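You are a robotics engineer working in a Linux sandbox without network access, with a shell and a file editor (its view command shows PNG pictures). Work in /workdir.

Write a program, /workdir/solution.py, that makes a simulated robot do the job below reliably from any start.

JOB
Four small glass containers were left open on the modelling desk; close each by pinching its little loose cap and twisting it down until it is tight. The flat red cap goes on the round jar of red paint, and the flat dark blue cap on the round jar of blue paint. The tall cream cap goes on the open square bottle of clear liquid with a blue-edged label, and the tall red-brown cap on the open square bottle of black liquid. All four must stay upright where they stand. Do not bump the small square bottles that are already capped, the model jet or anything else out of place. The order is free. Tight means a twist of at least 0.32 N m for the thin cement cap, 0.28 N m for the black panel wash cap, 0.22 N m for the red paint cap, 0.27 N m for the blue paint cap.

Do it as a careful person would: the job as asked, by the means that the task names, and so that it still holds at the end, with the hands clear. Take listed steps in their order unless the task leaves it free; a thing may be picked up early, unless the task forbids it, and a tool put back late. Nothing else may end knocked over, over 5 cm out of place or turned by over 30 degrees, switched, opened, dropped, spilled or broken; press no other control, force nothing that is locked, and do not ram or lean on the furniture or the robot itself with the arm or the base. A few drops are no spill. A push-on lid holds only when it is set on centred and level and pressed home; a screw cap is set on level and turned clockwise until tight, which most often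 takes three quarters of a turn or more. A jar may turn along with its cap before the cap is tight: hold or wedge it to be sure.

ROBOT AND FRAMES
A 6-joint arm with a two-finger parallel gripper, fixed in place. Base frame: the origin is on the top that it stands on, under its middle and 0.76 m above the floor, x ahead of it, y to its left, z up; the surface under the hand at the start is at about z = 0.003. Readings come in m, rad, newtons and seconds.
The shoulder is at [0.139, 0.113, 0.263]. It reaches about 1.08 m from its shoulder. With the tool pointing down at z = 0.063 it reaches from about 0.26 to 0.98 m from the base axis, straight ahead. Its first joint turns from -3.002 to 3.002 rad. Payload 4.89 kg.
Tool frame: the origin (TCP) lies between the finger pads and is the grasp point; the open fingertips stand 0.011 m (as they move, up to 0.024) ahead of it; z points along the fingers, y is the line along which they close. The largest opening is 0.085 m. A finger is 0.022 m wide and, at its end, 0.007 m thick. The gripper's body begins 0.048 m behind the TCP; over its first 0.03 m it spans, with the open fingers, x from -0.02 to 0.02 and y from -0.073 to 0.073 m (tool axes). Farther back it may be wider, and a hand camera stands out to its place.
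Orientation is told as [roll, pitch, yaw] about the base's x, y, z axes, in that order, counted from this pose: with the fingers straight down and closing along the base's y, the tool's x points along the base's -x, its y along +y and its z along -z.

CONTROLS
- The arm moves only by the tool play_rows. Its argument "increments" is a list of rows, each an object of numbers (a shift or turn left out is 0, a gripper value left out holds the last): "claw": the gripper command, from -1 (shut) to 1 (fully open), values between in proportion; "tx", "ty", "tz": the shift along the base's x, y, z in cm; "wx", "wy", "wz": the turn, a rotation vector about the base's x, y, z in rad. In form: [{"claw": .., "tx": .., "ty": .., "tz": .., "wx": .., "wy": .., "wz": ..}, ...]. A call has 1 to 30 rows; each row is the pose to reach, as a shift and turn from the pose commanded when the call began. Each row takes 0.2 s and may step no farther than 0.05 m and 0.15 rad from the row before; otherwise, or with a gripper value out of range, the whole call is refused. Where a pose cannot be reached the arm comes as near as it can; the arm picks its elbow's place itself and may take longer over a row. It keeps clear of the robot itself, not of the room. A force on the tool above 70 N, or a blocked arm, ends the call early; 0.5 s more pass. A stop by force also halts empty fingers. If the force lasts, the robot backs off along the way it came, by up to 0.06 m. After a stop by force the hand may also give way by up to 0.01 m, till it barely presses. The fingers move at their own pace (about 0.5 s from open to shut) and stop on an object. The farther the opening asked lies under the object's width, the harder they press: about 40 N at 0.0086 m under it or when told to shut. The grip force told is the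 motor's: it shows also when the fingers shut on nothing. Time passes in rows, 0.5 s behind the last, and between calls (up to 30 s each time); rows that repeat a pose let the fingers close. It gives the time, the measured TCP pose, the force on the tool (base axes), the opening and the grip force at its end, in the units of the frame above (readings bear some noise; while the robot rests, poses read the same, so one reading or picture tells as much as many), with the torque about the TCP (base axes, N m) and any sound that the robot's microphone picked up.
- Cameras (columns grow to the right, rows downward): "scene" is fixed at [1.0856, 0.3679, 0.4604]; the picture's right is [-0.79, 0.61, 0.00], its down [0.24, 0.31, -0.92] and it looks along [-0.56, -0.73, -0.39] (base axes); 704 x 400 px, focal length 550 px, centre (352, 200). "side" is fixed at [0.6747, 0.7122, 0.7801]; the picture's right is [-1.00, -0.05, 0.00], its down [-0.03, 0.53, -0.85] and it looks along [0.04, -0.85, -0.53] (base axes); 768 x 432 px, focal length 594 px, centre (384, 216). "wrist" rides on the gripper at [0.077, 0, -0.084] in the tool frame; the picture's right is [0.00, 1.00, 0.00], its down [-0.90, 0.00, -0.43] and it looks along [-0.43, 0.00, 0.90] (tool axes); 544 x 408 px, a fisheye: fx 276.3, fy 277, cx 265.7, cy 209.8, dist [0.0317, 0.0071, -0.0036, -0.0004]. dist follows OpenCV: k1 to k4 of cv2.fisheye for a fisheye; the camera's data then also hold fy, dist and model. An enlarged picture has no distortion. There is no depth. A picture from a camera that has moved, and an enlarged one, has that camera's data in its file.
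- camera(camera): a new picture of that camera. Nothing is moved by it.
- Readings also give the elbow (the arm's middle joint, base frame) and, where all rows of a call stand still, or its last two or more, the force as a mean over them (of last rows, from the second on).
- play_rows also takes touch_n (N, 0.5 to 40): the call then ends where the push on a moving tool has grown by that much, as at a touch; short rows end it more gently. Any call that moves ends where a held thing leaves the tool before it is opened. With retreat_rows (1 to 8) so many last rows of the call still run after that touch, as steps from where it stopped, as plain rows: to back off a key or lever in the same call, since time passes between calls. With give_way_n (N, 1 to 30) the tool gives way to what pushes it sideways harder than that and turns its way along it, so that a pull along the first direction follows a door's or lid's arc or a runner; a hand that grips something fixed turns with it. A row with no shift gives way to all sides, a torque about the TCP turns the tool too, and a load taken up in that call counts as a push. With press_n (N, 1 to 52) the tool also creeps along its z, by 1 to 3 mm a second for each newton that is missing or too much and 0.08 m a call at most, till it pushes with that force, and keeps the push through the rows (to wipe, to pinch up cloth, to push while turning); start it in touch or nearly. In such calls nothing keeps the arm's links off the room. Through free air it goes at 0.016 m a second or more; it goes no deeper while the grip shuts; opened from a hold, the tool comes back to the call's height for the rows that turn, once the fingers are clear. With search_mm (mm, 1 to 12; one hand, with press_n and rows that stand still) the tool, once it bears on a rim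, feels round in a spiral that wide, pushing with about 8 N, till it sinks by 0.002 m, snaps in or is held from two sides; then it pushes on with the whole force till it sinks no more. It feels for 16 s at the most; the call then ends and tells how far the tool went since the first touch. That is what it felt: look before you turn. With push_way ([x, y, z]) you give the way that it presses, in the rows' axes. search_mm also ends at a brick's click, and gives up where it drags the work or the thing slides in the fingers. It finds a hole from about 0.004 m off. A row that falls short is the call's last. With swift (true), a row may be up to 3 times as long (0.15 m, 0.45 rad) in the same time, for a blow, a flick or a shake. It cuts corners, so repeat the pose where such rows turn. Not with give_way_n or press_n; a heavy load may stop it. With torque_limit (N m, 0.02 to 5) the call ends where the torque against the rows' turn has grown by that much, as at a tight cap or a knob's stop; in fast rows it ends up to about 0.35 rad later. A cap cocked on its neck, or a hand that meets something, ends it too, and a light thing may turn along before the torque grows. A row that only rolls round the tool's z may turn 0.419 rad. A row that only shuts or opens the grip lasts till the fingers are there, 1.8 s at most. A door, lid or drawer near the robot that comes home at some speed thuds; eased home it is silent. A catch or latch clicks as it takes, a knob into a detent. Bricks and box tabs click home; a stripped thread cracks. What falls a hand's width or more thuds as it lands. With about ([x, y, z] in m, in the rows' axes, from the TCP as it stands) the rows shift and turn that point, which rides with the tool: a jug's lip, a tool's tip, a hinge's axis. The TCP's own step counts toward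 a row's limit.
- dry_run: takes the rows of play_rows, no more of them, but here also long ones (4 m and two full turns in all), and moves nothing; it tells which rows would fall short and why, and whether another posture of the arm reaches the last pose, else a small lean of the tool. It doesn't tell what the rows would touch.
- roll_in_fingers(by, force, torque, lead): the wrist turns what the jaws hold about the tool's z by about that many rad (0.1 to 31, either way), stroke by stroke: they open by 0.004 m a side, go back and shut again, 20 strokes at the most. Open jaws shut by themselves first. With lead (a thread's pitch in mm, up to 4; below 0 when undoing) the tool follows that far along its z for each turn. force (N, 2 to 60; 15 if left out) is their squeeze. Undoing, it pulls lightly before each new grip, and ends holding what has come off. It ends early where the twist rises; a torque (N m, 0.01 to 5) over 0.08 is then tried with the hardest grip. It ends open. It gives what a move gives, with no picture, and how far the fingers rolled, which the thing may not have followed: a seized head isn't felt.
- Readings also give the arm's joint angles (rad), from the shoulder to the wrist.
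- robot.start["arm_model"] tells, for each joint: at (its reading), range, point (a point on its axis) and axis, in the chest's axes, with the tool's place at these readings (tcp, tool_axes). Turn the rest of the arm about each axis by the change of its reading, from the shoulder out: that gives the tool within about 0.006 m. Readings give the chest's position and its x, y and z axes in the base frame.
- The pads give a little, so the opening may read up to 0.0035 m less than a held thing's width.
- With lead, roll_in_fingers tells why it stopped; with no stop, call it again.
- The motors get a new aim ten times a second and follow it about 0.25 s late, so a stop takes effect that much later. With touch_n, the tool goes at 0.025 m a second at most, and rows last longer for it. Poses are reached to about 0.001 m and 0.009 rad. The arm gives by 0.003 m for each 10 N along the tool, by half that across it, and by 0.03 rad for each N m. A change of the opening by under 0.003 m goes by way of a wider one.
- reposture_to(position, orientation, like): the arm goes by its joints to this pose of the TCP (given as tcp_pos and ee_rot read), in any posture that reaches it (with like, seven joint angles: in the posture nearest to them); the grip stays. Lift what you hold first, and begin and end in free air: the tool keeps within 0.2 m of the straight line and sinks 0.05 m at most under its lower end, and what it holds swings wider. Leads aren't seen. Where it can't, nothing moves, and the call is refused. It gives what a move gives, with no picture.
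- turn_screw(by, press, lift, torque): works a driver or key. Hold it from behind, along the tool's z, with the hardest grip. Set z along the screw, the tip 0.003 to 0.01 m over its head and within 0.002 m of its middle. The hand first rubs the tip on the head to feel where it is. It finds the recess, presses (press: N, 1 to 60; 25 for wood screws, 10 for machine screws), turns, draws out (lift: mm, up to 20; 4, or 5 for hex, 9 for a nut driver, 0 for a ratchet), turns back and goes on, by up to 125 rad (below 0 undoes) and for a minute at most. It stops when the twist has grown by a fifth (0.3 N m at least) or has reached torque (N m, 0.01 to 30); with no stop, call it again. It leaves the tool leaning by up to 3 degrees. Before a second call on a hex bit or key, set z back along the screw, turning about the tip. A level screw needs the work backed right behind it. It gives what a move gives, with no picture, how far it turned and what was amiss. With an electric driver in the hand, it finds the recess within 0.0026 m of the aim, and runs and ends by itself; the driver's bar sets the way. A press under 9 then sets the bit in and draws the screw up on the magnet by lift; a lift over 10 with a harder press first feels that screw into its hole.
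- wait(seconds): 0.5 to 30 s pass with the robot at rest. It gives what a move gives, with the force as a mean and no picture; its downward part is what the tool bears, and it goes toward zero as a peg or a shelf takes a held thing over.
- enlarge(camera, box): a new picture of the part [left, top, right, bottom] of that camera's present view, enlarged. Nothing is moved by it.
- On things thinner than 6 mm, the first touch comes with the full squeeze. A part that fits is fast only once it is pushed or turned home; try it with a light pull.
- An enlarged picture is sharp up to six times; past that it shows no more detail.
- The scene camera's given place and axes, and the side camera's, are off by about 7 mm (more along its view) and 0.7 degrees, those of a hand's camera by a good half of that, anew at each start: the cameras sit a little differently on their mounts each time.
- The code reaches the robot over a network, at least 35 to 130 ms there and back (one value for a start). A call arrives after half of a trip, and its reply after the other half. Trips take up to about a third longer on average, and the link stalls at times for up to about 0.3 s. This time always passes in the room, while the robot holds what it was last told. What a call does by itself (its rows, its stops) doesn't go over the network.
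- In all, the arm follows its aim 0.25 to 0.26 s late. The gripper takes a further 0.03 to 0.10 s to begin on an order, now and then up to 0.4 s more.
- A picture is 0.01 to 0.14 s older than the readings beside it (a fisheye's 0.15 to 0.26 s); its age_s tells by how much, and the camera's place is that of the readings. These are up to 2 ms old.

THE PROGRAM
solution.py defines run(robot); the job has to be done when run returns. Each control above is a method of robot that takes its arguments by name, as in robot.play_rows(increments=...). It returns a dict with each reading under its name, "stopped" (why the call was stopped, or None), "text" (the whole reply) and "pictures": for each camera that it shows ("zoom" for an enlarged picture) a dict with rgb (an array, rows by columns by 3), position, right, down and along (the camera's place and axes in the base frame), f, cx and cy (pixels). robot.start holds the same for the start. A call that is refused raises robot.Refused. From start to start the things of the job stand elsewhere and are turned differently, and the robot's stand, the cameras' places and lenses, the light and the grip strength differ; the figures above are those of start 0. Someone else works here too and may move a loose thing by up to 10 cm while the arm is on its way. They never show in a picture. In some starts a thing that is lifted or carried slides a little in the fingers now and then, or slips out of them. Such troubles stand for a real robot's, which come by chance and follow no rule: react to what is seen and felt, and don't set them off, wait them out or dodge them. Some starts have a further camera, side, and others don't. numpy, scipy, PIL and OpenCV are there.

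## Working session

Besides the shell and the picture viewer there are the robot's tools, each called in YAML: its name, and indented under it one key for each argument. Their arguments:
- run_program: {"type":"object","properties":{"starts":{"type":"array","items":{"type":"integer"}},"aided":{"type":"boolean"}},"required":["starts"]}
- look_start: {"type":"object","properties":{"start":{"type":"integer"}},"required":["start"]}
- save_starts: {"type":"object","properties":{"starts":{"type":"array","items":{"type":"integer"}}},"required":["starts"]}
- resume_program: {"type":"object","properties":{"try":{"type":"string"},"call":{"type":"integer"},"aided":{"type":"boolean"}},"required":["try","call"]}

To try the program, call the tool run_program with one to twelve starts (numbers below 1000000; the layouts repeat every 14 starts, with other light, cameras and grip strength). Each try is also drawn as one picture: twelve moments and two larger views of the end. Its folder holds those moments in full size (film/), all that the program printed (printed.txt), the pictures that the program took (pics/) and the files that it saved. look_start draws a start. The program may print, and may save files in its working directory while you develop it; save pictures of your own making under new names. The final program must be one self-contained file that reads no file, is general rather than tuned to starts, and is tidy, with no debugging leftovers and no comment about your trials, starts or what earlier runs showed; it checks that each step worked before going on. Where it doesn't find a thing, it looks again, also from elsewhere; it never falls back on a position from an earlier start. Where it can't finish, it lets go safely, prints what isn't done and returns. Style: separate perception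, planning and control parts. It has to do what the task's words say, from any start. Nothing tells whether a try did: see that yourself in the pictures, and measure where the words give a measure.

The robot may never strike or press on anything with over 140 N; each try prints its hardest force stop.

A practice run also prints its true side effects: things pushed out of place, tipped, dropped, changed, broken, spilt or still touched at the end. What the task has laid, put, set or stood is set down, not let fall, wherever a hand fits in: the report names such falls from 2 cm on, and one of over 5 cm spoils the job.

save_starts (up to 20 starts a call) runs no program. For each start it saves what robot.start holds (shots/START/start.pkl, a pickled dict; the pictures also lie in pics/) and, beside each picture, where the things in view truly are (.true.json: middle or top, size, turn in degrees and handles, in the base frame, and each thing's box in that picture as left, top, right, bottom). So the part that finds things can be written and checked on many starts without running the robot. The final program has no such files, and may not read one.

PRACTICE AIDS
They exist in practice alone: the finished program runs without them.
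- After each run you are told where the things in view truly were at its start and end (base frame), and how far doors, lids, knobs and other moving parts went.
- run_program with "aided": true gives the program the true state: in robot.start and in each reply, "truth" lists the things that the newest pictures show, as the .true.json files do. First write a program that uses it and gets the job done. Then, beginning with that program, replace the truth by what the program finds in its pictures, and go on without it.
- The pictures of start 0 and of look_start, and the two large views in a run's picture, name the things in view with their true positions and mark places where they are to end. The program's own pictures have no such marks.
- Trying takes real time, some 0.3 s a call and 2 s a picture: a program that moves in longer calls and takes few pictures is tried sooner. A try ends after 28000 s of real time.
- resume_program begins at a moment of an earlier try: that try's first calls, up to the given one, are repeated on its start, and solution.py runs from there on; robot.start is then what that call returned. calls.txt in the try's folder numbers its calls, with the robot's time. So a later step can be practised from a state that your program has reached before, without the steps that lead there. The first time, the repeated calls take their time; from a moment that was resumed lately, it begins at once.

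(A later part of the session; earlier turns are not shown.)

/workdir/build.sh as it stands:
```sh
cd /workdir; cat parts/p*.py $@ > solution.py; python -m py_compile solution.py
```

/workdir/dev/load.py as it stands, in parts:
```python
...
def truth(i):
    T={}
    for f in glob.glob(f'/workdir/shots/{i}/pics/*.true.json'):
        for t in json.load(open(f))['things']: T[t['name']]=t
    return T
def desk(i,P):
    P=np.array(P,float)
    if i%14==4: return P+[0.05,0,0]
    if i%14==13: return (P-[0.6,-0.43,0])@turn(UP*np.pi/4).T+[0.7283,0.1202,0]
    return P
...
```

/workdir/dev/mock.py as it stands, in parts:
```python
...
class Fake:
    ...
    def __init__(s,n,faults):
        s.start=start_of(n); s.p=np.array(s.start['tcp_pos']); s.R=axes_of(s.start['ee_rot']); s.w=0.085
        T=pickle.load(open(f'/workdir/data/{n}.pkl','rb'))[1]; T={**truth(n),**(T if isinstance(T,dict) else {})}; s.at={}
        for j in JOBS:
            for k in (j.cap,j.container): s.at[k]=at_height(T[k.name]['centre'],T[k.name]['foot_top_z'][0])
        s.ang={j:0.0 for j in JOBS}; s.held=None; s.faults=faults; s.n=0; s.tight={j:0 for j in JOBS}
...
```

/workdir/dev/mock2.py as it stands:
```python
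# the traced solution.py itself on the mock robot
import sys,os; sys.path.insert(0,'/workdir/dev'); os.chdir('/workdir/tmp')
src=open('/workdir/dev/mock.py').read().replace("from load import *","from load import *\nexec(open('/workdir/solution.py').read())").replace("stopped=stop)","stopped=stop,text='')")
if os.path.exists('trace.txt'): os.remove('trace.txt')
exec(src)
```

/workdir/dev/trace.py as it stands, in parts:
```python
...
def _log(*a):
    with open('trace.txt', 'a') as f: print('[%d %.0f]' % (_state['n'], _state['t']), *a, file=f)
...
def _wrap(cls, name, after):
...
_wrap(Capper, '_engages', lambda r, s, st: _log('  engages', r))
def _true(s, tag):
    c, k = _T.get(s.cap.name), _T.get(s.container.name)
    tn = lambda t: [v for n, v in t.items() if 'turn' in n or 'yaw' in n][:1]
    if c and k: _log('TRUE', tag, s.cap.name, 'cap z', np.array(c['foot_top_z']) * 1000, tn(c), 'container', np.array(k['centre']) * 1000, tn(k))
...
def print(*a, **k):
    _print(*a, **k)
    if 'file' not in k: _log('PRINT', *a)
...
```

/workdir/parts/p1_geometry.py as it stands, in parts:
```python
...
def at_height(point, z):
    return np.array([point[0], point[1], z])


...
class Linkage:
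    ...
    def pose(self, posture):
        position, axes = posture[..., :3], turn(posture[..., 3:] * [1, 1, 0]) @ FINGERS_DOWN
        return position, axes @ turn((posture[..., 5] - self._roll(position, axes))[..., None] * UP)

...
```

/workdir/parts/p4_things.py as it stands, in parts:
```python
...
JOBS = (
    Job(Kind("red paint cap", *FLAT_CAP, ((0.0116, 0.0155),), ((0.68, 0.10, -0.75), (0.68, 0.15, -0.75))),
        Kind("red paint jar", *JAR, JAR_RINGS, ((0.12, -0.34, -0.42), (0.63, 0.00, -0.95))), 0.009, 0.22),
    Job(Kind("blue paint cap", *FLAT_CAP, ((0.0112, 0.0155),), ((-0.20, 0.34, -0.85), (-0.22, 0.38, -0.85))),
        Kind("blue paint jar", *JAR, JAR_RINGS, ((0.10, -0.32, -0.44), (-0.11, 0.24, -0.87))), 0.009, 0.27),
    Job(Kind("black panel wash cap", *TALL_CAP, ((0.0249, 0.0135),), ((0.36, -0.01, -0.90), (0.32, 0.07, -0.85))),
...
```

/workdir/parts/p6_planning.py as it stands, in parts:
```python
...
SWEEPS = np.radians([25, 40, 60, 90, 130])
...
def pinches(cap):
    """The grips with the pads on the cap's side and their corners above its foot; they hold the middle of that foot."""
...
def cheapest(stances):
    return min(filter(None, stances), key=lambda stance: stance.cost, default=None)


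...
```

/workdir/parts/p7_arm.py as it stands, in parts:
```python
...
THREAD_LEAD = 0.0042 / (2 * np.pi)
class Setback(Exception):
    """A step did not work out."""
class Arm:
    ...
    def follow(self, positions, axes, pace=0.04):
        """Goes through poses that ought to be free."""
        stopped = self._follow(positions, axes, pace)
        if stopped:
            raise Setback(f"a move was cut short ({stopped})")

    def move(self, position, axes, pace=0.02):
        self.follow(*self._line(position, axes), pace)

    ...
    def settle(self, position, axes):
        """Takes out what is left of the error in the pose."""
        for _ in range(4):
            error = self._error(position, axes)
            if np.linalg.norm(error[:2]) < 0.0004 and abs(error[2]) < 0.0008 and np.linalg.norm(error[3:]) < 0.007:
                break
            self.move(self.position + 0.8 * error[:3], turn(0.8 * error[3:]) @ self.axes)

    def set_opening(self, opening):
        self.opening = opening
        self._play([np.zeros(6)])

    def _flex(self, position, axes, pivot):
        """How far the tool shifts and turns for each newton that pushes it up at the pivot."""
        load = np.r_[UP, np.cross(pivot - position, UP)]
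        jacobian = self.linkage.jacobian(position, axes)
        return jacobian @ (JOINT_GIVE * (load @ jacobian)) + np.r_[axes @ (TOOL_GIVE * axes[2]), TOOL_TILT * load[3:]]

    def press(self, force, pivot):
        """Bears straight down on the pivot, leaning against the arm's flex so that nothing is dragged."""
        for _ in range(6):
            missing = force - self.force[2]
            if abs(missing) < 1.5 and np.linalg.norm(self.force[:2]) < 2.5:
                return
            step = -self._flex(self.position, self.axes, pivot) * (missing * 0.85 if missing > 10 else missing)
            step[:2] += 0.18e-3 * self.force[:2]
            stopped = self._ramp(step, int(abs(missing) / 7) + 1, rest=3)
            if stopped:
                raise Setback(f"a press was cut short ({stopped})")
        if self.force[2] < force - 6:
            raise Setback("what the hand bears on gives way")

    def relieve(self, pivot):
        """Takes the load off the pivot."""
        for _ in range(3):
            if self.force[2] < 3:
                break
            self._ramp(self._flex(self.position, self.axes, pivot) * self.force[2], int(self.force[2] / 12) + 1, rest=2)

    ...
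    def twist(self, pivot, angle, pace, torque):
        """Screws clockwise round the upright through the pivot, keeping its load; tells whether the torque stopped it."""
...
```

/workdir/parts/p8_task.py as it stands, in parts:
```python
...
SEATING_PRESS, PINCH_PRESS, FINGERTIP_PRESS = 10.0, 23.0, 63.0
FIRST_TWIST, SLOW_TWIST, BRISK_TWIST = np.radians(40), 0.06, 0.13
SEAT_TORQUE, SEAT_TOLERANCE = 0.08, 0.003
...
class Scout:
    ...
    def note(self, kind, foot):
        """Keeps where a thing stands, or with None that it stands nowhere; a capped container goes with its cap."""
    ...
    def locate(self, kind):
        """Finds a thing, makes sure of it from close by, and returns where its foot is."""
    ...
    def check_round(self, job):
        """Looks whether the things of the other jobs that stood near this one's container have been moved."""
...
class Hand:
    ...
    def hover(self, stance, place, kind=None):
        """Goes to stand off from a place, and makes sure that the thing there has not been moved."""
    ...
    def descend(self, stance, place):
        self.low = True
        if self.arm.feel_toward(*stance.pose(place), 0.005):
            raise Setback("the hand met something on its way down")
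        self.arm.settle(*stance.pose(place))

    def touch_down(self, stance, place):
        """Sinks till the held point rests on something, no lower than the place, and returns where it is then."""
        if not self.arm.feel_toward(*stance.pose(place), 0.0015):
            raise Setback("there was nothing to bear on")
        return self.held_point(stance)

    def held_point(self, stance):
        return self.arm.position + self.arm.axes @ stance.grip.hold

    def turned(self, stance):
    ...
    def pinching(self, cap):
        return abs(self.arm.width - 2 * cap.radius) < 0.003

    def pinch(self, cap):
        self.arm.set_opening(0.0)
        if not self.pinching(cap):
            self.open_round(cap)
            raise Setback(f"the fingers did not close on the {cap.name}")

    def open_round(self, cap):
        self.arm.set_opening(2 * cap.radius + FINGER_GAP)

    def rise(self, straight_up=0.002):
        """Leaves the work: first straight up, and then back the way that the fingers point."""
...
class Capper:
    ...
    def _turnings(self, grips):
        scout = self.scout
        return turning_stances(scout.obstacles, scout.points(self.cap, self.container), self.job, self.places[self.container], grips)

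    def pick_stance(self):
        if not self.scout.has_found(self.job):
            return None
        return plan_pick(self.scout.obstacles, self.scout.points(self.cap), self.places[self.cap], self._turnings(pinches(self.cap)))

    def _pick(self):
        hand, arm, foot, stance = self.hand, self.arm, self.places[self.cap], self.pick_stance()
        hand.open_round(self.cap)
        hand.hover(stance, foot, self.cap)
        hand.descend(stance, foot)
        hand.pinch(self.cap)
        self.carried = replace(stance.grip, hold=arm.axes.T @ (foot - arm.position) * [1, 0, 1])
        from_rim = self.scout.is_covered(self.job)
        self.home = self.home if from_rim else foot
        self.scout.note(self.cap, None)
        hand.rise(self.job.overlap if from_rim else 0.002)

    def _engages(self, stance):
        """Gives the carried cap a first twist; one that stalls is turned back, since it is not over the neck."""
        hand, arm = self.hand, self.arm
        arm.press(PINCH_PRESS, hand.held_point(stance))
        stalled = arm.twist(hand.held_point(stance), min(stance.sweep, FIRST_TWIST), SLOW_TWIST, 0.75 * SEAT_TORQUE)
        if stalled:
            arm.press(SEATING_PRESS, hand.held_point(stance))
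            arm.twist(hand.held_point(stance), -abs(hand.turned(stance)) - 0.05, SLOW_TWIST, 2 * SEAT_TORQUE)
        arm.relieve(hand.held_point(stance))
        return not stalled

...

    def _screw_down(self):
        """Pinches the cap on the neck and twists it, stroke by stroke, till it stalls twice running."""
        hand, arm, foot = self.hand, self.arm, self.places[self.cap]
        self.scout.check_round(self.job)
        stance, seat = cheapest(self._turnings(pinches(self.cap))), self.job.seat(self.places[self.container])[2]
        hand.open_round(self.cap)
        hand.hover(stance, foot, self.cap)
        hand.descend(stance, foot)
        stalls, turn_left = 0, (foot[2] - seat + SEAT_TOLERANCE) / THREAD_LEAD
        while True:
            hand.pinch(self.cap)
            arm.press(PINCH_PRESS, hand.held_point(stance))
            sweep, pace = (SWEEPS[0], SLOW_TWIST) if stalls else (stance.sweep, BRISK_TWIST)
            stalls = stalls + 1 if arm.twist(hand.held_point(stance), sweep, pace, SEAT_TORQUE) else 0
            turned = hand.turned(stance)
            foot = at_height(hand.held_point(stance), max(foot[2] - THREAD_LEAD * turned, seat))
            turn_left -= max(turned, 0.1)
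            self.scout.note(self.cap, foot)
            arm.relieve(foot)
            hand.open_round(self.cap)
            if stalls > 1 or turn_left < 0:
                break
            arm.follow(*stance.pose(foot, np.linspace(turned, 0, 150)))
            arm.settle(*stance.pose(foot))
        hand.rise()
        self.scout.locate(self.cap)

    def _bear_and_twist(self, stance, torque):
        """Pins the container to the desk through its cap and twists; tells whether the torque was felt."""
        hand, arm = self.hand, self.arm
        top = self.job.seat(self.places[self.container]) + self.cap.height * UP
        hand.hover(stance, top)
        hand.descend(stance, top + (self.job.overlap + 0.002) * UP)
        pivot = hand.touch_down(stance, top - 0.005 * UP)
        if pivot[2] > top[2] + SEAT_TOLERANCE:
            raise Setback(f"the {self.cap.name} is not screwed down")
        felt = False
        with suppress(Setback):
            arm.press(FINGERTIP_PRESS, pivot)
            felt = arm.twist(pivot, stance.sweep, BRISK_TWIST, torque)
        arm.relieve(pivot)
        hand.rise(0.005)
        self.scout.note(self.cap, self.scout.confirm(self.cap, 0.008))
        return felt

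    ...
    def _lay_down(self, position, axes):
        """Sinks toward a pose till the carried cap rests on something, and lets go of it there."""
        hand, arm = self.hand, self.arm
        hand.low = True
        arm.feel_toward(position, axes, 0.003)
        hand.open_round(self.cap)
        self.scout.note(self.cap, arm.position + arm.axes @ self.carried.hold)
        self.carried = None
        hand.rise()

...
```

```bash
cd /workdir; cp -r parts old/parts_ctx5; python - <<'E'
import re
p='parts/p8_task.py'; s=open(p).read()
def rep(a,b,n=1):
    global s
    assert s.count(a)>=1,a
    if n: assert s.count(a)==n,(a,s.count(a))
    s=s.replace(a,b)
rep('''        return self.held_point(stance)

    def held_point(self, stance):
        return self.arm.position + self.arm.axes @ stance.grip.hold
''','''        return self.held_point(stance.grip)

    def held_point(self, grip):
        return self.arm.position + self.arm.axes @ grip.hold

    def slide_over(self, grip, place):
        """Brings what is pinched back over its place, if it has been dragged aside."""
        aside = at_height(place - self.held_point(grip), 0.0)
        if np.linalg.norm(aside) > 0.0015:
            self.arm.move(self.arm.position + aside, self.arm.axes)
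''')
rep('''    def pinch(self, cap):
        self.arm.set_opening(0.0)
        if not self.pinching(cap):
            self.open_round(cap)
            raise Setback(f"the fingers did not close on the {cap.name}")
''','''    def pinch(self, cap, foot, grip):
        """Shuts the fingers on the cap whose foot is here, and returns the grip as it has turned out."""
        arm = self.arm
        arm.set_opening(0.0)
        if not self.pinching(cap):
            self.open_round(cap)
            raise Setback(f"the fingers did not close on the {cap.name}")
        return replace(grip, hold=arm.axes.T @ (foot - arm.position) * [1, 0, 1])
''')
rep('''        hand, arm, foot, stance = self.hand, self.arm, self.places[self.cap], self.pick_stance()''','''        hand, foot, stance = self.hand, self.places[self.cap], self.pick_stance()''')
rep('''        hand.pinch(self.cap)
        self.carried = replace(stance.grip, hold=arm.axes.T @ (foot - arm.position) * [1, 0, 1])
''','''        self.carried = hand.pinch(self.cap, foot, stance.grip)
''')
a=s.index('    def _engages'); b=s.index('    def _screw_down')
s=s[:a]+s[a:b].replace('hand.held_point(stance)','hand.held_point(self.carried)')+s[b:]
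rep('''        hand.open_round(self.cap)
        self.carried = None
        self.scout.note(self.cap, at_height(hand.held_point(self.carried), rim[2] - 0.004))
''','''        hand.slide_over(self.carried, foot)
        self.scout.note(self.cap, at_height(hand.held_point(self.carried), rim[2] - 0.004))
        hand.open_round(self.cap)
        self.carried = None
''')
a=s.index('    def _screw_down'); b=s.index('    def _bear_and_twist')
s=s[:a]+'''    def _stroke(self, stance, sweep, pace, place):
        """Pinches the cap, twists it and lets go of it over its place; tells whether the twist stalled."""
        hand, arm, foot = self.hand, self.arm, self.places[self.cap]
        grip = hand.pinch(self.cap, foot, stance.grip)
        arm.press(PINCH_PRESS, hand.held_point(grip))
        stalled = arm.twist(hand.held_point(grip), sweep, pace, SEAT_TORQUE)
        arm.relieve(hand.held_point(grip))
        hand.slide_over(grip, place)
        self.scout.note(self.cap, at_height(hand.held_point(grip), max(foot[2] - THREAD_LEAD * hand.turned(stance), place[2])))
        hand.open_round(self.cap)
        return stalled

    def _screw_down(self):
        """Twists the cap on the neck, stroke by stroke, till it stalls twice running."""
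        hand, arm, foot = self.hand, self.arm, self.places[self.cap]
        self.scout.check_round(self.job)
        stance, seat = cheapest(self._turnings(pinches(self.cap))), self.job.seat(self.places[self.container])
        hand.open_round(self.cap)
        hand.hover(stance, foot, self.cap)
        hand.descend(stance, foot)
        stalls, turn_left = 0, (foot[2] - seat[2] + SEAT_TOLERANCE) / THREAD_LEAD
        while True:
            sweep, pace = (SWEEPS[0], SLOW_TWIST) if stalls else (stance.sweep, BRISK_TWIST)
            stalls = stalls + 1 if self._stroke(stance, sweep, pace, seat) else 0
            turned, foot = hand.turned(stance), self.places[self.cap]
            turn_left -= max(turned, 0.1)
            if stalls > 1 or turn_left < 0:
                break
            arm.follow(*stance.pose(foot, np.linspace(turned, 0, 150)))
            arm.settle(*stance.pose(foot))
        hand.rise()
        self.scout.locate(self.cap)

'''+s[b:]
rep("self.scout.note(self.cap, arm.position + arm.axes @ self.carried.hold)","self.scout.note(self.cap, hand.held_point(self.carried))")
open(p,'w').write(s)
p='parts/p7_arm.py'; s=open(p).read()
rep('''            if abs(missing) < 1.5 and np.linalg.norm(self.force[:2]) < 2.5:
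                return
            step = -self._flex(self.position, self.axes, pivot) * (missing * 0.85 if missing > 10 else missing)
''','''            if abs(missing) < 2 and np.linalg.norm(self.force[:2]) < 2.5:
                return
            step = -self._flex(self.position, self.axes, pivot) * missing * (0.9 if missing > 8 else 0.6)
''')
rep("if self.force[2] < force - 6:","if self.force[2] < 0.4 * force:")
open(p,'w').write(s)
E
sed -i "s#T=pickle.load(open(f'/workdir/data/{n}.pkl','rb'))\[1\]; T={\*\*truth(n),\*\*(T if isinstance(T,dict) else {})}#T=truth(n)#" dev/mock.py
ls shots; python - <<'E'
import sys; sys.path.insert(0,'/workdir/dev')
from load import *
for n in range(14):
    T=truth(n); print(n,[k.name for j in JOBS for k in (j.cap,j.container) if k.name not in T])
E
```

```text
0
1
10
11
12
13
14
15
16
17
18
19
2
20
21
22
23
24
25
26
27
29
3
31
33
34
35
4
41
5
6
7
8
9
0 ['red paint cap', 'blue paint cap', 'black panel wash cap', 'thin cement cap']
1 ['red paint cap', 'blue paint cap', 'black panel wash cap', 'thin cement cap']
2 ['blue paint cap', 'black panel wash cap', 'thin cement cap']
3 ['red paint cap', 'blue paint cap', 'black panel wash cap', 'thin cement cap']
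4 ['red paint cap', 'blue paint cap', 'black panel wash cap', 'thin cement cap']
5 ['red paint cap', 'blue paint cap', 'black panel wash cap', 'thin cement cap']
6 ['blue paint cap', 'thin cement cap']
7 ['red paint cap', 'blue paint cap', 'black panel wash cap', 'thin cement cap']
8 ['red paint cap', 'blue paint cap', 'black panel wash cap', 'thin cement cap']
9 ['red paint cap', 'blue paint cap', 'black panel wash cap', 'thin cement cap']
10 ['blue paint cap', 'black panel wash cap', 'thin cement cap']
11 ['red paint cap', 'blue paint cap', 'black panel wash cap', 'thin cement cap']
12 ['blue paint cap', 'black panel wash cap', 'thin cement cap']
13 ['red paint cap', 'blue paint cap', 'black panel wash cap', 'thin cement cap']
```

```bash
cd /workdir; python - <<'E'
p='parts/p8_task.py'; s=open(p).read()
a='''        hand.slide_over(self.carried, foot)
'''
assert s.count(a)==1
s=s.replace(a,''); open(p,'w').write(s)
p='dev/mock.py'; s=open(p).read()
s=s.replace("T=truth(n);","T=truth(n); T.update({k:dict(centre=desk(n,[x,y,0]),foot_top_z=[z]) for k,x,y,z in(('red paint cap',.8,-.04,.005),('blue paint cap',.85,-.22,.005),('black panel wash cap',.87,-.12,.005),('thin cement cap',.711,-.52,.001))});")
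open(p,'w').write(s)
p='dev/trace.py'; s=open(p).read()
s=s.replace("def _true(s, tag):","_wrap(Hand, 'slide_over', lambda r, s, g, place: _log('  slid', (s.held_point(g) - place) * 1000))\ndef _true(s, tag):")
open(p,'w').write(s)
E
sh build.sh dev/trace.py; export OMP_NUM_THREADS=1; (time python dev/mock2.py 0) 2>&1 | tail -12 | cut -c1-300 & (python dev/mock.py 8 miss=1 slip=1 stall=3 force=1 spin=2 move=2 lost=1 2>&1 | tail -30| cut -c1-300); wait; grep -c "HOOK" tmp/trace.txt
```

```text
red paint jar: closed and tight
blue paint jar: closed and tight
black panel wash: closed and tight
thin cement: closed and tight
calls 309 tight [0.292, 0.292, 0.36, 0.4] held None z 0.284

real	1m26.816s
user	1m26.249s
sys	0m0.143s
   FAULT lost
   FAULT miss
thin cement: the fingers did not close on the thin cement cap
   FAULT slip
thin cement: a move was cut short (held thing left)
   FAULT move
thin cement: the thin cement has been moved
   FAULT move
thin cement: the thin cement has been moved
   FAULT stall
   FAULT stall
thin cement: the thin cement cap does not go over the neck
   FAULT stall
   FAULT force
   FAULT spin
   FAULT spin
red paint jar: closed and tight
blue paint jar: closed and tight
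black panel wash: closed and tight
thin cement: closed and tight
calls 350 tight [0.292, 0.292, 0.36, 0.335] held None z 0.283
0
```

```bash
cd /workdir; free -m
```

```text
               total        used        free      shared  buff/cache   available
Mem:            3984         330        3543          13         331        3654
Swap:              0           0           0
```

run_program:
  starts: [100,101,102,103,104,105,106]

```text
start 100: the program ran to its end; ended at 1348 s after 698 calls; force stops 0; side effects: none; picture: runs/029_start100/film.png
truly, at the start (base frame, m): black panel wash middle [0.735, -0.45, 0.028], turned -29.0 degrees; thin cement middle [0.831, -0.459, 0.028], turned 71.0 degrees; red paint jar middle [0.782, -0.384, 0.024], turned 73.0 degrees; blue paint jar middle [0.89, -0.33, 0.024], turned 180.0 degrees; grey panel wash middle [0.6, -0.43, 0.028], turned -150.0 degrees; desk lamp shade middle [0.395, -0.19, 0.283], turned to 0.0 degrees (shut 0.0, open 45.0); desk lamp arm middle [0.204, -0.402, 0.309], turned to 0.0 degrees (shut 0.0, open 75.0); pipette middle [0.444, -0.444, 0.039], turned 135.0 degrees; pipette middle [0.449, -0.461, 0.036], turned -90.0 degrees; pipette middle [0.449, -0.443, 0.031], turned 107.0 degrees; pipette middle [0.444, -0.457, 0.026], turned -93.0 degrees; pipette middle [0.442, -0.469, 0.036], turned -92.0 degrees; pipette middle [0.453, -0.481, 0.033], turned -89.0 degrees; pipette middle [0.445, -0.45, 0.027], turned -93.0 degrees; pipette middle [0.442, -0.487, 0.029], turned -97.0 degrees; pipette middle [0.441, -0.478, 0.024], turned -93.0 degrees
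truly, at the end (base frame, m): black panel wash middle [0.734, -0.447, 0.028], turned -26.0 degrees; thin cement middle [0.831, -0.456, 0.028], turned 76.0 degrees; red paint jar middle [0.781, -0.384, 0.024], turned 64.0 degrees; blue paint jar middle [0.891, -0.328, 0.024], turned 164.0 degrees; grey panel wash middle [0.6, -0.43, 0.028], turned -150.0 degrees; model jet middle [0.686, -0.159, 0.075], turned -150.0 degrees; port wing middle [0.567, -0.087, 0.072], turned -138.0 degrees; starboard wing middle [0.69, -0.298, 0.072], turned 18.0 degrees; missile pylon middle [0.72, -0.105, 0.031], turned -136.0 degrees; port wheel middle [0.613, -0.144, 0.035], turned -150.0 degrees; turntable plate middle [0.697, -0.162, 0.02], turned to 0.0 degrees (shut 0.0, open 360.0); paint turntable middle [0.697, -0.162, 0.009], turned -180.0 degrees; work mat middle [0.679, -0.148, 0.004], turned -180.0 degrees; port tailplane middle [0.519, -0.177, 0.061], turned to 0.0 degrees (shut 0.0, open 16.0); starboard tailplane middle [0.589, -0.296, 0.061], turned to 0.0 degrees (shut 0.0, open 16.0); desk lamp shade middle [0.395, -0.19, 0.283], turned to 0.0 degrees (shut 0.0, open 45.0)
truly, parts that move: desk lamp shade turns from 0 (shut) to 45 (open) degrees: 0 at the start, 0 to 0 on the way, 0 at the end; desk lamp arm turns from 0 (shut) to 75 (open) degrees: 0 at the start, 0 to 0 on the way, 0 at the end; port tailplane turns from 0 (shut) to 16 (open) degrees: 0 at the start, 0 to 0 on the way, 0 at the end; starboard tailplane turns from 0 (shut) to 16 (open) degrees: 0 at the start, 0 to 0 on the way, 0 at the end; turntable plate turns from 0 (shut) to 360 (open) degrees: -0 at the start, -0 to -0 on the way, 0 at the end; port wing spar turns from 48 (shut) to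 0 (open) degrees: 0 at the start, 0 to 0 on the way, 0 at the end; airbrush trigger slides from 0 (shut) to 3 (open) mm: -0 at the start, -0 to -0 on the way, -0 at the end; speaker key slides from 0 (shut) to 2 (open) mm: -0 at the start, -0 to -0 on the way, -0 at the end
red paint jar: closed and tight
blue paint jar: closed and tight
black panel wash: closed and tight
thin cement: closed and tight

start 101: the program ran to its end; ended at 1281 s after 657 calls; force stops 0; side effects: none; picture: runs/029_start101/film.png
truly, at the start (base frame, m): black panel wash middle [0.785, -0.346, 0.028], turned -176.0 degrees; thin cement middle [0.828, -0.405, 0.028], turned 58.0 degrees; red paint jar middle [0.758, -0.451, 0.024], turned -13.0 degrees; blue paint jar middle [0.939, -0.112, 0.024], turned 7.0 degrees; grey panel wash middle [0.6, -0.43, 0.028], turned -150.0 degrees; grey panel wash cap middle [0.6, -0.43, 0.056], turned -150.0 degrees; starboard tailplane middle [0.589, -0.296, 0.061], turned to 0.0 degrees (shut 0.0, open 16.0); pipette middle [0.449, -0.443, 0.031], turned 107.0 degrees; pipette middle [0.445, -0.45, 0.027], turned -93.0 degrees; pipette middle [0.442, -0.469, 0.036], turned -92.0 degrees; desk lamp shade middle [0.395, -0.19, 0.283], turned to 0.0 degrees (shut 0.0, open 45.0); pipette middle [0.444, -0.444, 0.039], turned 135.0 degrees; pipette middle [0.45, -0.466, 0.027], turned -91.0 degrees; pipette middle [0.442, -0.444, 0.02], turned -92.0 degrees; pipette middle [0.449, -0.461, 0.036], turned -90.0 degrees; pipette middle [0.447, -0.453, 0.019], turned -91.0 degrees
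truly, at the end (base frame, m): black panel wash middle [0.786, -0.343, 0.028], turned -172.0 degrees; thin cement middle [0.823, -0.406, 0.028], turned 74.0 degrees; red paint jar middle [0.759, -0.45, 0.024], turned -22.0 degrees; blue paint jar middle [0.937, -0.111, 0.024], turned -8.0 degrees; grey panel wash middle [0.6, -0.43, 0.028], turned -150.0 degrees; model jet middle [0.686, -0.159, 0.075], turned -150.0 degrees; port wing middle [0.567, -0.087, 0.072], turned -138.0 degrees; starboard wing middle [0.69, -0.298, 0.072], turned 18.0 degrees; port wheel middle [0.613, -0.144, 0.035], turned -150.0 degrees; missile pylon middle [0.72, -0.105, 0.031], turned -136.0 degrees; turntable plate middle [0.697, -0.162, 0.02], turned to -0.0 degrees (shut 0.0, open 360.0); paint turntable middle [0.697, -0.162, 0.009], turned -180.0 degrees; port tailplane middle [0.519, -0.177, 0.061], turned to 0.0 degrees (shut 0.0, open 16.0); starboard tailplane middle [0.589, -0.296, 0.061], turned to 0.0 degrees (shut 0.0, open 16.0); work mat middle [0.679, -0.148, 0.004], turned -180.0 degrees; desk lamp shade middle [0.395, -0.19, 0.283], turned to 0.0 degrees (shut 0.0, open 45.0)
truly, parts that move: starboard tailplane turns from 0 (shut) to 16 (open) degrees: 0 at the start, 0 to 0 on the way, 0 at the end; desk lamp shade turns from 0 (shut) to 45 (open) degrees: 0 at the start, 0 to 0 on the way, 0 at the end; port tailplane turns from 0 (shut) to 16 (open) degrees: 0 at the start, 0 to 0 on the way, 0 at the end; turntable plate turns from 0 (shut) to 360 (open) degrees: -0 at the start, -0 to -0 on the way, -0 at the end; port wing spar turns from 48 (shut) to 0 (open) degrees: 0 at the start, 0 to 0 on the way, 0 at the end; airbrush trigger slides from 0 (shut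) to 3 (open) mm: -0 at the start, -0 to -0 on the way, -0 at the end; speaker key slides from 0 (shut) to 2 (open) mm: -0 at the start, -0 to -0 on the way, -0 at the end
red paint jar: closed and tight
blue paint jar: closed and tight
black panel wash: closed and tight
thin cement: closed and tight

start 102: the program ran to its end; ended at 9 s after 3 calls; force stops 0; side effects: none; picture: runs/029_start102/film.png
truly, at the start (base frame, m): black panel wash middle [0.677, -0.354, 0.028], turned -159.0 degrees; thin cement middle [0.818, -0.352, 0.028], turned -160.0 degrees; red paint jar middle [0.767, -0.444, 0.024], turned 127.0 degrees; blue paint jar middle [0.838, -0.427, 0.024], turned 170.0 degrees; grey panel wash middle [0.65, -0.43, 0.028], turned -150.0 degrees; desk lamp arm middle [0.254, -0.402, 0.309], turned to 0.0 degrees (shut 0.0, open 75.0); desk lamp plug middle [0.09, -0.574, 0.155], turned -180.0 degrees; desk lamp shade middle [0.445, -0.19, 0.283], turned to 0.0 degrees (shut 0.0, open 45.0); parts tray middle [0.295, -0.33, 0.012], turned 180.0 degrees; transport box lid middle [-0.055, -0.37, 0.114], turned 180.0 degrees; sponge middle [0.25, -0.205, 0.019]; paint dish middle [0.35, -0.43, 0.013], turned 180.0 degrees; desk lamp cord middle [0.122, -0.555, 0.034]; sanding block middle [0.365, -0.225, 0.011], turned -90.0 degrees; desk lamp key middle [0.25, -0.543, 0.012], slid to -0.0 (shut 0.0, open 0.002); transport box middle [-0.055, -0.37, 0.063], turned 180.0 degrees
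truly, at the end (base frame, m): black panel wash middle [0.677, -0.354, 0.028], turned -159.0 degrees; thin cement middle [0.818, -0.352, 0.028], turned -160.0 degrees; red paint jar middle [0.767, -0.444, 0.024], turned 127.0 degrees; blue paint jar middle [0.838, -0.427, 0.024], turned 170.0 degrees; grey panel wash middle [0.65, -0.43, 0.028], turned -150.0 degrees; desk lamp arm middle [0.254, -0.402, 0.309], turned to 0.0 degrees (shut 0.0, open 75.0); sponge middle [0.25, -0.205, 0.019]; desk lamp shade middle [0.445, -0.19, 0.283], turned to 0.0 degrees (shut 0.0, open 45.0); transport box lid middle [-0.055, -0.37, 0.114], turned 180.0 degrees; parts tray middle [0.295, -0.33, 0.012], turned 180.0 degrees; lid middle [0.343, -0.092, 0.009], turned 179.0 degrees; sanding block middle [0.365, -0.225, 0.011], turned -90.0 degrees; transport box middle [-0.055, -0.37, 0.063], turned 180.0 degrees; masking marker middle [0.393, -0.073, 0.009], turned -180.0 degrees; desk lamp plug middle [0.09, -0.574, 0.155], turned -180.0 degrees; paint dish middle [0.35, -0.43, 0.013], turned 180.0 degrees
truly, parts that move: desk lamp arm turns from 0 (shut) to 75 (open) degrees: 0 at the start, 0 to 0 on the way, 0 at the end; desk lamp shade turns from 0 (shut) to 45 (open) degrees: 0 at the start, 0 to 0 on the way, 0 at the end; desk lamp key slides from 0 (shut) to 2 (open) mm: -0 at the start, -0 to -0 on the way, -0 at the end
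Giving up: play_rows was refused (row 1 steps farther than a row can; nothing moved)
red paint jar: not done (not reached)
blue paint jar: not done (not reached)
black panel wash: not done (not reached)
thin cement: not done (not reached)

start 103: the program ran to its end; ended at 1371 s after 690 calls; force stops 0; side effects: none; picture: runs/029_start103/film.png
truly, at the start (base frame, m): black panel wash middle [0.523, -0.403, 0.028], turned 1.0 degrees; thin cement middle [0.83, -0.393, 0.028], turned -163.0 degrees; red paint jar middle [0.733, -0.351, 0.024], turned 38.0 degrees; blue paint jar middle [0.89, -0.33, 0.024], turned 180.0 degrees; grey panel wash middle [0.6, -0.43, 0.028], turned -150.0 degrees; desk lamp shade middle [0.395, -0.19, 0.283], turned to 0.0 degrees (shut 0.0, open 45.0); port wing middle [0.567, -0.087, 0.072], turned -138.0 degrees; masking marker middle [0.343, -0.073, 0.009], turned -180.0 degrees; lid middle [0.293, -0.092, 0.009], turned 179.0 degrees; port tailplane middle [0.519, -0.177, 0.061], turned to 0.0 degrees (shut 0.0, open 16.0); cockpit canopy middle [0.64, -0.044, 0.012], turned 172.0 degrees; port wheel middle [0.613, -0.144, 0.035], turned -150.0 degrees; model jet middle [0.686, -0.159, 0.075], turned -150.0 degrees; missile pylon middle [0.72, -0.105, 0.031], turned -136.0 degrees; sanding block middle [0.315, -0.225, 0.011], turned -90.0 degrees
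truly, at the end (base frame, m): black panel wash middle [0.527, -0.398, 0.028], turned 5.0 degrees; thin cement middle [0.829, -0.393, 0.028], turned -151.0 degrees; red paint jar middle [0.732, -0.351, 0.024], turned 25.0 degrees; blue paint jar middle [0.891, -0.332, 0.024], turned 163.0 degrees; grey panel wash middle [0.6, -0.43, 0.028], turned -150.0 degrees; model jet middle [0.686, -0.159, 0.075], turned -150.0 degrees; port wing middle [0.567, -0.087, 0.072], turned -138.0 degrees; starboard wing middle [0.69, -0.298, 0.072], turned 18.0 degrees; missile pylon middle [0.72, -0.105, 0.031], turned -136.0 degrees; turntable plate middle [0.697, -0.162, 0.02], turned to 0.0 degrees (shut 0.0, open 360.0); paint turntable middle [0.697, -0.162, 0.009], turned 180.0 degrees; work mat middle [0.679, -0.148, 0.004], turned 180.0 degrees; port tailplane middle [0.519, -0.177, 0.061], turned to 0.0 degrees (shut 0.0, open 16.0); starboard tailplane middle [0.589, -0.296, 0.061], turned to 0.0 degrees (shut 0.0, open 16.0); cockpit canopy middle [0.64, -0.044, 0.012], turned 172.0 degrees; desk lamp shade middle [0.395, -0.19, 0.283], turned to 0.0 degrees (shut 0.0, open 45.0)
truly, parts that move: desk lamp shade turns from 0 (shut) to 45 (open) degrees: 0 at the start, 0 to 0 on the way, 0 at the end; port tailplane turns from 0 (shut) to 16 (open) degrees: 0 at the start, 0 to 0 on the way, 0 at the end; starboard tailplane turns from 0 (shut) to 16 (open) degrees: 0 at the start, 0 to 0 on the way, 0 at the end; turntable plate turns from 0 (shut) to 360 (open) degrees: -0 at the start, -0 to -0 on the way, 0 at the end; port wing spar turns from 48 (shut) to 0 (open) degrees: 0 at the start, 0 to 0 on the way, 0 at the end; airbrush trigger slides from 0 (shut)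 to 3 (open) mm: -0 at the start, -0 to -0 on the way, -0 at the end; speaker key slides from 0 (shut) to 2 (open) mm: -0 at the start, -0 to -0 on the way, -0 at the end
red paint jar: closed and tight
blue paint jar: closed and tight
black panel wash: closed and tight
thin cement: closed and tight

start 104: the program ran to its end; ended at 1374 s after 718 calls; force stops 0; side effects: none; picture: runs/029_start104/film.png
truly, at the start (base frame, m): black panel wash middle [0.723, -0.425, 0.028], turned -47.0 degrees; thin cement middle [0.826, -0.404, 0.028], turned 42.0 degrees; red paint jar middle [0.668, -0.357, 0.024], turned 99.0 degrees; blue paint jar middle [0.883, -0.356, 0.024], turned -91.0 degrees; grey panel wash middle [0.6, -0.43, 0.028], turned -150.0 degrees; cockpit canopy middle [0.64, -0.044, 0.012], turned 172.0 degrees; port wing middle [0.567, -0.087, 0.072], turned -138.0 degrees; port wing spar middle [0.603, -0.113, 0.072], turned to 0.0 degrees (shut 48.0, open 0.0); red paint cap middle [0.8, -0.04, 0.012], turned 180.0 degrees; missile pylon middle [0.72, -0.105, 0.031], turned -136.0 degrees; port wheel middle [0.613, -0.144, 0.035], turned -150.0 degrees; model jet middle [0.686, -0.159, 0.075], turned -150.0 degrees; work mat middle [0.679, -0.148, 0.004], turned 180.0 degrees; port tailplane middle [0.519, -0.177, 0.061], turned to 0.0 degrees (shut 0.0, open 16.0); turntable plate middle [0.697, -0.162, 0.02], turned to -0.0 degrees (shut 0.0, open 360.0); paint turntable middle [0.697, -0.162, 0.009], turned -180.0 degrees
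truly, at the end (base frame, m): black panel wash middle [0.724, -0.423, 0.028], turned -42.0 degrees; thin cement middle [0.826, -0.401, 0.028], turned 44.0 degrees; red paint jar middle [0.668, -0.355, 0.024], turned 86.0 degrees; blue paint jar middle [0.886, -0.354, 0.024], turned -109.0 degrees; grey panel wash middle [0.6, -0.43, 0.028], turned -150.0 degrees; model jet middle [0.686, -0.159, 0.075], turned -150.0 degrees; port wing middle [0.567, -0.087, 0.072], turned -138.0 degrees; starboard wing middle [0.69, -0.298, 0.072], turned 18.0 degrees; missile pylon middle [0.72, -0.105, 0.031], turned -136.0 degrees; port wheel middle [0.613, -0.144, 0.035], turned -150.0 degrees; turntable plate middle [0.697, -0.162, 0.02], turned to -0.0 degrees (shut 0.0, open 360.0); paint turntable middle [0.697, -0.162, 0.009], turned -180.0 degrees; work mat middle [0.679, -0.148, 0.004], turned -180.0 degrees; port tailplane middle [0.519, -0.177, 0.061], turned to 0.0 degrees (shut 0.0, open 16.0); starboard tailplane middle [0.589, -0.296, 0.061], turned to 0.0 degrees (shut 0.0, open 16.0); cockpit canopy middle [0.64, -0.044, 0.012], turned 173.0 degrees
truly, parts that move: port wing spar turns from 48 (shut) to 0 (open) degrees: 0 at the start, 0 to 0 on the way, 0 at the end; port tailplane turns from 0 (shut) to 16 (open) degrees: 0 at the start, 0 to 0 on the way, 0 at the end; turntable plate turns from 0 (shut) to 360 (open) degrees: -0 at the start, -0 to -0 on the way, -0 at the end; desk lamp shade turns from 0 (shut) to 45 (open) degrees: 0 at the start, 0 to 0 on the way, 0 at the end; starboard tailplane turns from 0 (shut) to 16 (open) degrees: 0 at the start, 0 to 0 on the way, 0 at the end; airbrush trigger slides from 0 (shut) to 3 (open) mm: -0 at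 the start, -0 to -0 on the way, -0 at the end; speaker key slides from 0 (shut) to 2 (open) mm: -0 at the start, -0 to -0 on the way, -0 at the end
red paint jar: closed and tight
blue paint jar: closed and tight
black panel wash: closed and tight
thin cement: closed and tight

start 105: the program ran to its end; ended at 1298 s after 625 calls; force stops 0; side effects: none; picture: runs/029_start105/film.png
truly, at the start (base frame, m): black panel wash middle [0.734, -0.383, 0.028], turned -16.0 degrees; thin cement middle [0.638, -0.358, 0.028], turned 170.0 degrees; red paint jar middle [0.533, -0.39, 0.024], turned -147.0 degrees; blue paint jar middle [0.89, -0.33, 0.024], turned 180.0 degrees; grey panel wash middle [0.6, -0.43, 0.028], turned -150.0 degrees; desk lamp shade middle [0.395, -0.19, 0.283], turned to 0.0 degrees (shut 0.0, open 45.0); port wing middle [0.567, -0.087, 0.072], turned -138.0 degrees; port tailplane middle [0.519, -0.177, 0.061], turned to 0.0 degrees (shut 0.0, open 16.0); port wheel middle [0.613, -0.144, 0.035], turned -150.0 degrees; model jet middle [0.686, -0.159, 0.075], turned -150.0 degrees; cockpit canopy middle [0.64, -0.044, 0.012], turned 172.0 degrees; masking marker middle [0.343, -0.073, 0.009], turned -180.0 degrees; starboard tailplane middle [0.589, -0.296, 0.061], turned to 0.0 degrees (shut 0.0, open 16.0); missile pylon middle [0.72, -0.105, 0.031], turned -136.0 degrees; work mat middle [0.679, -0.148, 0.004], turned 180.0 degrees; turntable plate middle [0.697, -0.162, 0.02], turned to -0.0 degrees (shut 0.0, open 360.0)
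truly, at the end (base frame, m): black panel wash middle [0.733, -0.381, 0.028], turned -13.0 degrees; thin cement middle [0.637, -0.355, 0.028], turned 170.0 degrees; red paint jar middle [0.531, -0.388, 0.024], turned -160.0 degrees; blue paint jar middle [0.891, -0.329, 0.024], turned 163.0 degrees; grey panel wash middle [0.6, -0.43, 0.028], turned -150.0 degrees; model jet middle [0.686, -0.159, 0.075], turned -150.0 degrees; port wing middle [0.567, -0.087, 0.072], turned -138.0 degrees; starboard wing middle [0.69, -0.298, 0.072], turned 18.0 degrees; port wheel middle [0.613, -0.144, 0.035], turned -150.0 degrees; missile pylon middle [0.72, -0.105, 0.031], turned -136.0 degrees; turntable plate middle [0.697, -0.162, 0.02], turned to 0.0 degrees (shut 0.0, open 360.0); paint turntable middle [0.697, -0.162, 0.009], turned -180.0 degrees; port tailplane middle [0.519, -0.177, 0.061], turned to 0.0 degrees (shut 0.0, open 16.0); work mat middle [0.679, -0.148, 0.004], turned -180.0 degrees; starboard tailplane middle [0.589, -0.296, 0.061], turned to 0.0 degrees (shut 0.0, open 16.0); desk lamp shade middle [0.391, -0.187, 0.283], turned to 0.0 degrees (shut 0.0, open 45.0)
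truly, parts that move: desk lamp shade turns from 0 (shut) to 45 (open) degrees: 0 at the start, 0 to 0 on the way, 0 at the end; port tailplane turns from 0 (shut) to 16 (open) degrees: 0 at the start, 0 to 0 on the way, 0 at the end; starboard tailplane turns from 0 (shut) to 16 (open) degrees: 0 at the start, 0 to 0 on the way, 0 at the end; turntable plate turns from 0 (shut) to 360 (open) degrees: -0 at the start, -0 to -0 on the way, 0 at the end; port wing spar turns from 48 (shut) to 0 (open) degrees: 0 at the start, 0 to 0 on the way, 0 at the end; airbrush trigger slides from 0 (shut) to 3 (open) mm: -0 at the start, -0 to -0 on the way, -0 at the end
red paint jar: closed and tight
blue paint jar: closed and tight
black panel wash: closed and tight
thin cement: closed and tight

start 106: the program ran to its end; ended at 1342 s after 666 calls; force stops 0; side effects: none; picture: runs/029_start106/film.png
truly, at the start (base frame, m): black panel wash middle [0.767, -0.473, 0.028], turned -133.0 degrees; thin cement middle [0.823, -0.369, 0.028], turned -147.0 degrees; red paint jar middle [0.701, -0.411, 0.024], turned -46.0 degrees; blue paint jar middle [0.89, -0.33, 0.024], turned 180.0 degrees; grey panel wash middle [0.6, -0.43, 0.028], turned -150.0 degrees; desk lamp shade middle [0.395, -0.19, 0.283], turned to 0.0 degrees (shut 0.0, open 45.0); port tailplane middle [0.519, -0.177, 0.061], turned to 0.0 degrees (shut 0.0, open 16.0); port wing middle [0.567, -0.087, 0.072], turned -138.0 degrees; model jet middle [0.686, -0.159, 0.075], turned -150.0 degrees; port wheel middle [0.613, -0.144, 0.035], turned -150.0 degrees; starboard tailplane middle [0.589, -0.296, 0.061], turned to 0.0 degrees (shut 0.0, open 16.0); starboard wing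 middle [0.69, -0.298, 0.072], turned 18.0 degrees; cockpit canopy middle [0.64, -0.044, 0.012], turned 172.0 degrees; turntable plate middle [0.697, -0.162, 0.02], turned to -0.0 degrees (shut 0.0, open 360.0); missile pylon middle [0.72, -0.105, 0.031], turned -136.0 degrees; work mat middle [0.679, -0.148, 0.004], turned 180.0 degrees
truly, at the end (base frame, m): black panel wash middle [0.766, -0.473, 0.028], turned -129.0 degrees; thin cement middle [0.82, -0.366, 0.028], turned -139.0 degrees; red paint jar middle [0.7, -0.411, 0.024], turned -56.0 degrees; blue paint jar middle [0.892, -0.331, 0.024], turned 163.0 degrees; grey panel wash middle [0.6, -0.43, 0.028], turned -150.0 degrees; model jet middle [0.686, -0.159, 0.075], turned -150.0 degrees; port wing middle [0.567, -0.087, 0.072], turned -138.0 degrees; starboard wing middle [0.69, -0.298, 0.072], turned 18.0 degrees; port wheel middle [0.613, -0.144, 0.035], turned -150.0 degrees; missile pylon middle [0.72, -0.105, 0.031], turned -136.0 degrees; turntable plate middle [0.697, -0.162, 0.02], turned to -0.0 degrees (shut 0.0, open 360.0); paint turntable middle [0.697, -0.162, 0.009], turned -180.0 degrees; port tailplane middle [0.519, -0.177, 0.061], turned to 0.0 degrees (shut 0.0, open 16.0); starboard tailplane middle [0.589, -0.296, 0.061], turned to 0.0 degrees (shut 0.0, open 16.0); work mat middle [0.679, -0.148, 0.004], turned -180.0 degrees; desk lamp shade middle [0.395, -0.19, 0.283], turned to 0.0 degrees (shut 0.0, open 45.0)
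truly, parts that move: desk lamp shade turns from 0 (shut) to 45 (open) degrees: 0 at the start, 0 to 0 on the way, 0 at the end; port tailplane turns from 0 (shut) to 16 (open) degrees: 0 at the start, 0 to 0 on the way, 0 at the end; starboard tailplane turns from 0 (shut) to 16 (open) degrees: 0 at the start, 0 to 0 on the way, 0 at the end; turntable plate turns from 0 (shut) to 360 (open) degrees: -0 at the start, -0 to -0 on the way, -0 at the end; port wing spar turns from 48 (shut) to 0 (open) degrees: 0 at the start, 0 to 0 on the way, 0 at the end; airbrush trigger slides from 0 (shut) to 3 (open) mm: -0 at the start, -0 to -0 on the way, -0 at the end; starboard wing spar turns from 48 (shut) to 0 (open) degrees: 0 at the start, 0 to 0 on the way, 0 at the end
red paint jar: closed and tight
blue paint jar: closed and tight
black panel wash: closed and tight
thin cement: closed and tight
```

```bash
cd /workdir; cat runs/029_start102/calls.txt | cut -c1-400; cat runs/029_start102/trace.txt; ls runs/029_start102/ runs/029_start102/pics | head -30; python - <<'E'
import json
s=json.load(open('/workdir/runs/029_start102/pics/000_wrist.json')) if __import__('os').path.exists('/workdir/runs/029_start102/pics/000_wrist.json') else None
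print(s)
E
```

```text
1 5.2 s play_rows
2 9.2 s play_rows
[1 5]     set_opening p [ 190.9 -337.8  282.1] roll -90 F [0.1 0.6 0.3] w 0.0194 
[2 9] PRINT Giving up: play_rows was refused (row 1 steps farther than a row can; nothing moved)
[2 9] PRINT red paint jar: not done (not reached)
[2 9] PRINT blue paint jar: not done (not reached)
[2 9] PRINT black panel wash: not done (not reached)
[2 9] PRINT thin cement: not done (not reached)
[2 9] cpu 6 rss 134
runs/029_start102/:
calls.txt
film
film.png
pics
printed.txt
solution.py
trace.txt

runs/029_start102/pics:
000_scene.json
000_scene.png
000_side.json
000_side.png
000_wrist.json
000_wrist.png
{'position': [0.1135, -0.3383, 0.367], 'right': [0.0019, 1.0, -0.0003], 'down': [0.903, -0.0015, 0.4298], 'along': [0.4298, -0.0011, -0.903], 'f': 276.3, 'cx': 265.7, 'cy': 209.8, 'fy': 277.0, 'dist': [0.0317, 0.0071, -0.0036, -0.0004], 'model': 'fisheye', 'age_s': 0.226}
```

save_starts:
  starts: [102,105]

```text
shots/102: start.pkl, pics/000_scene.true.json, pics/000_wrist.true.json, pics/000_side.true.json
shots/105: start.pkl, pics/000_scene.true.json, pics/000_wrist.true.json, pics/000_side.true.json
```

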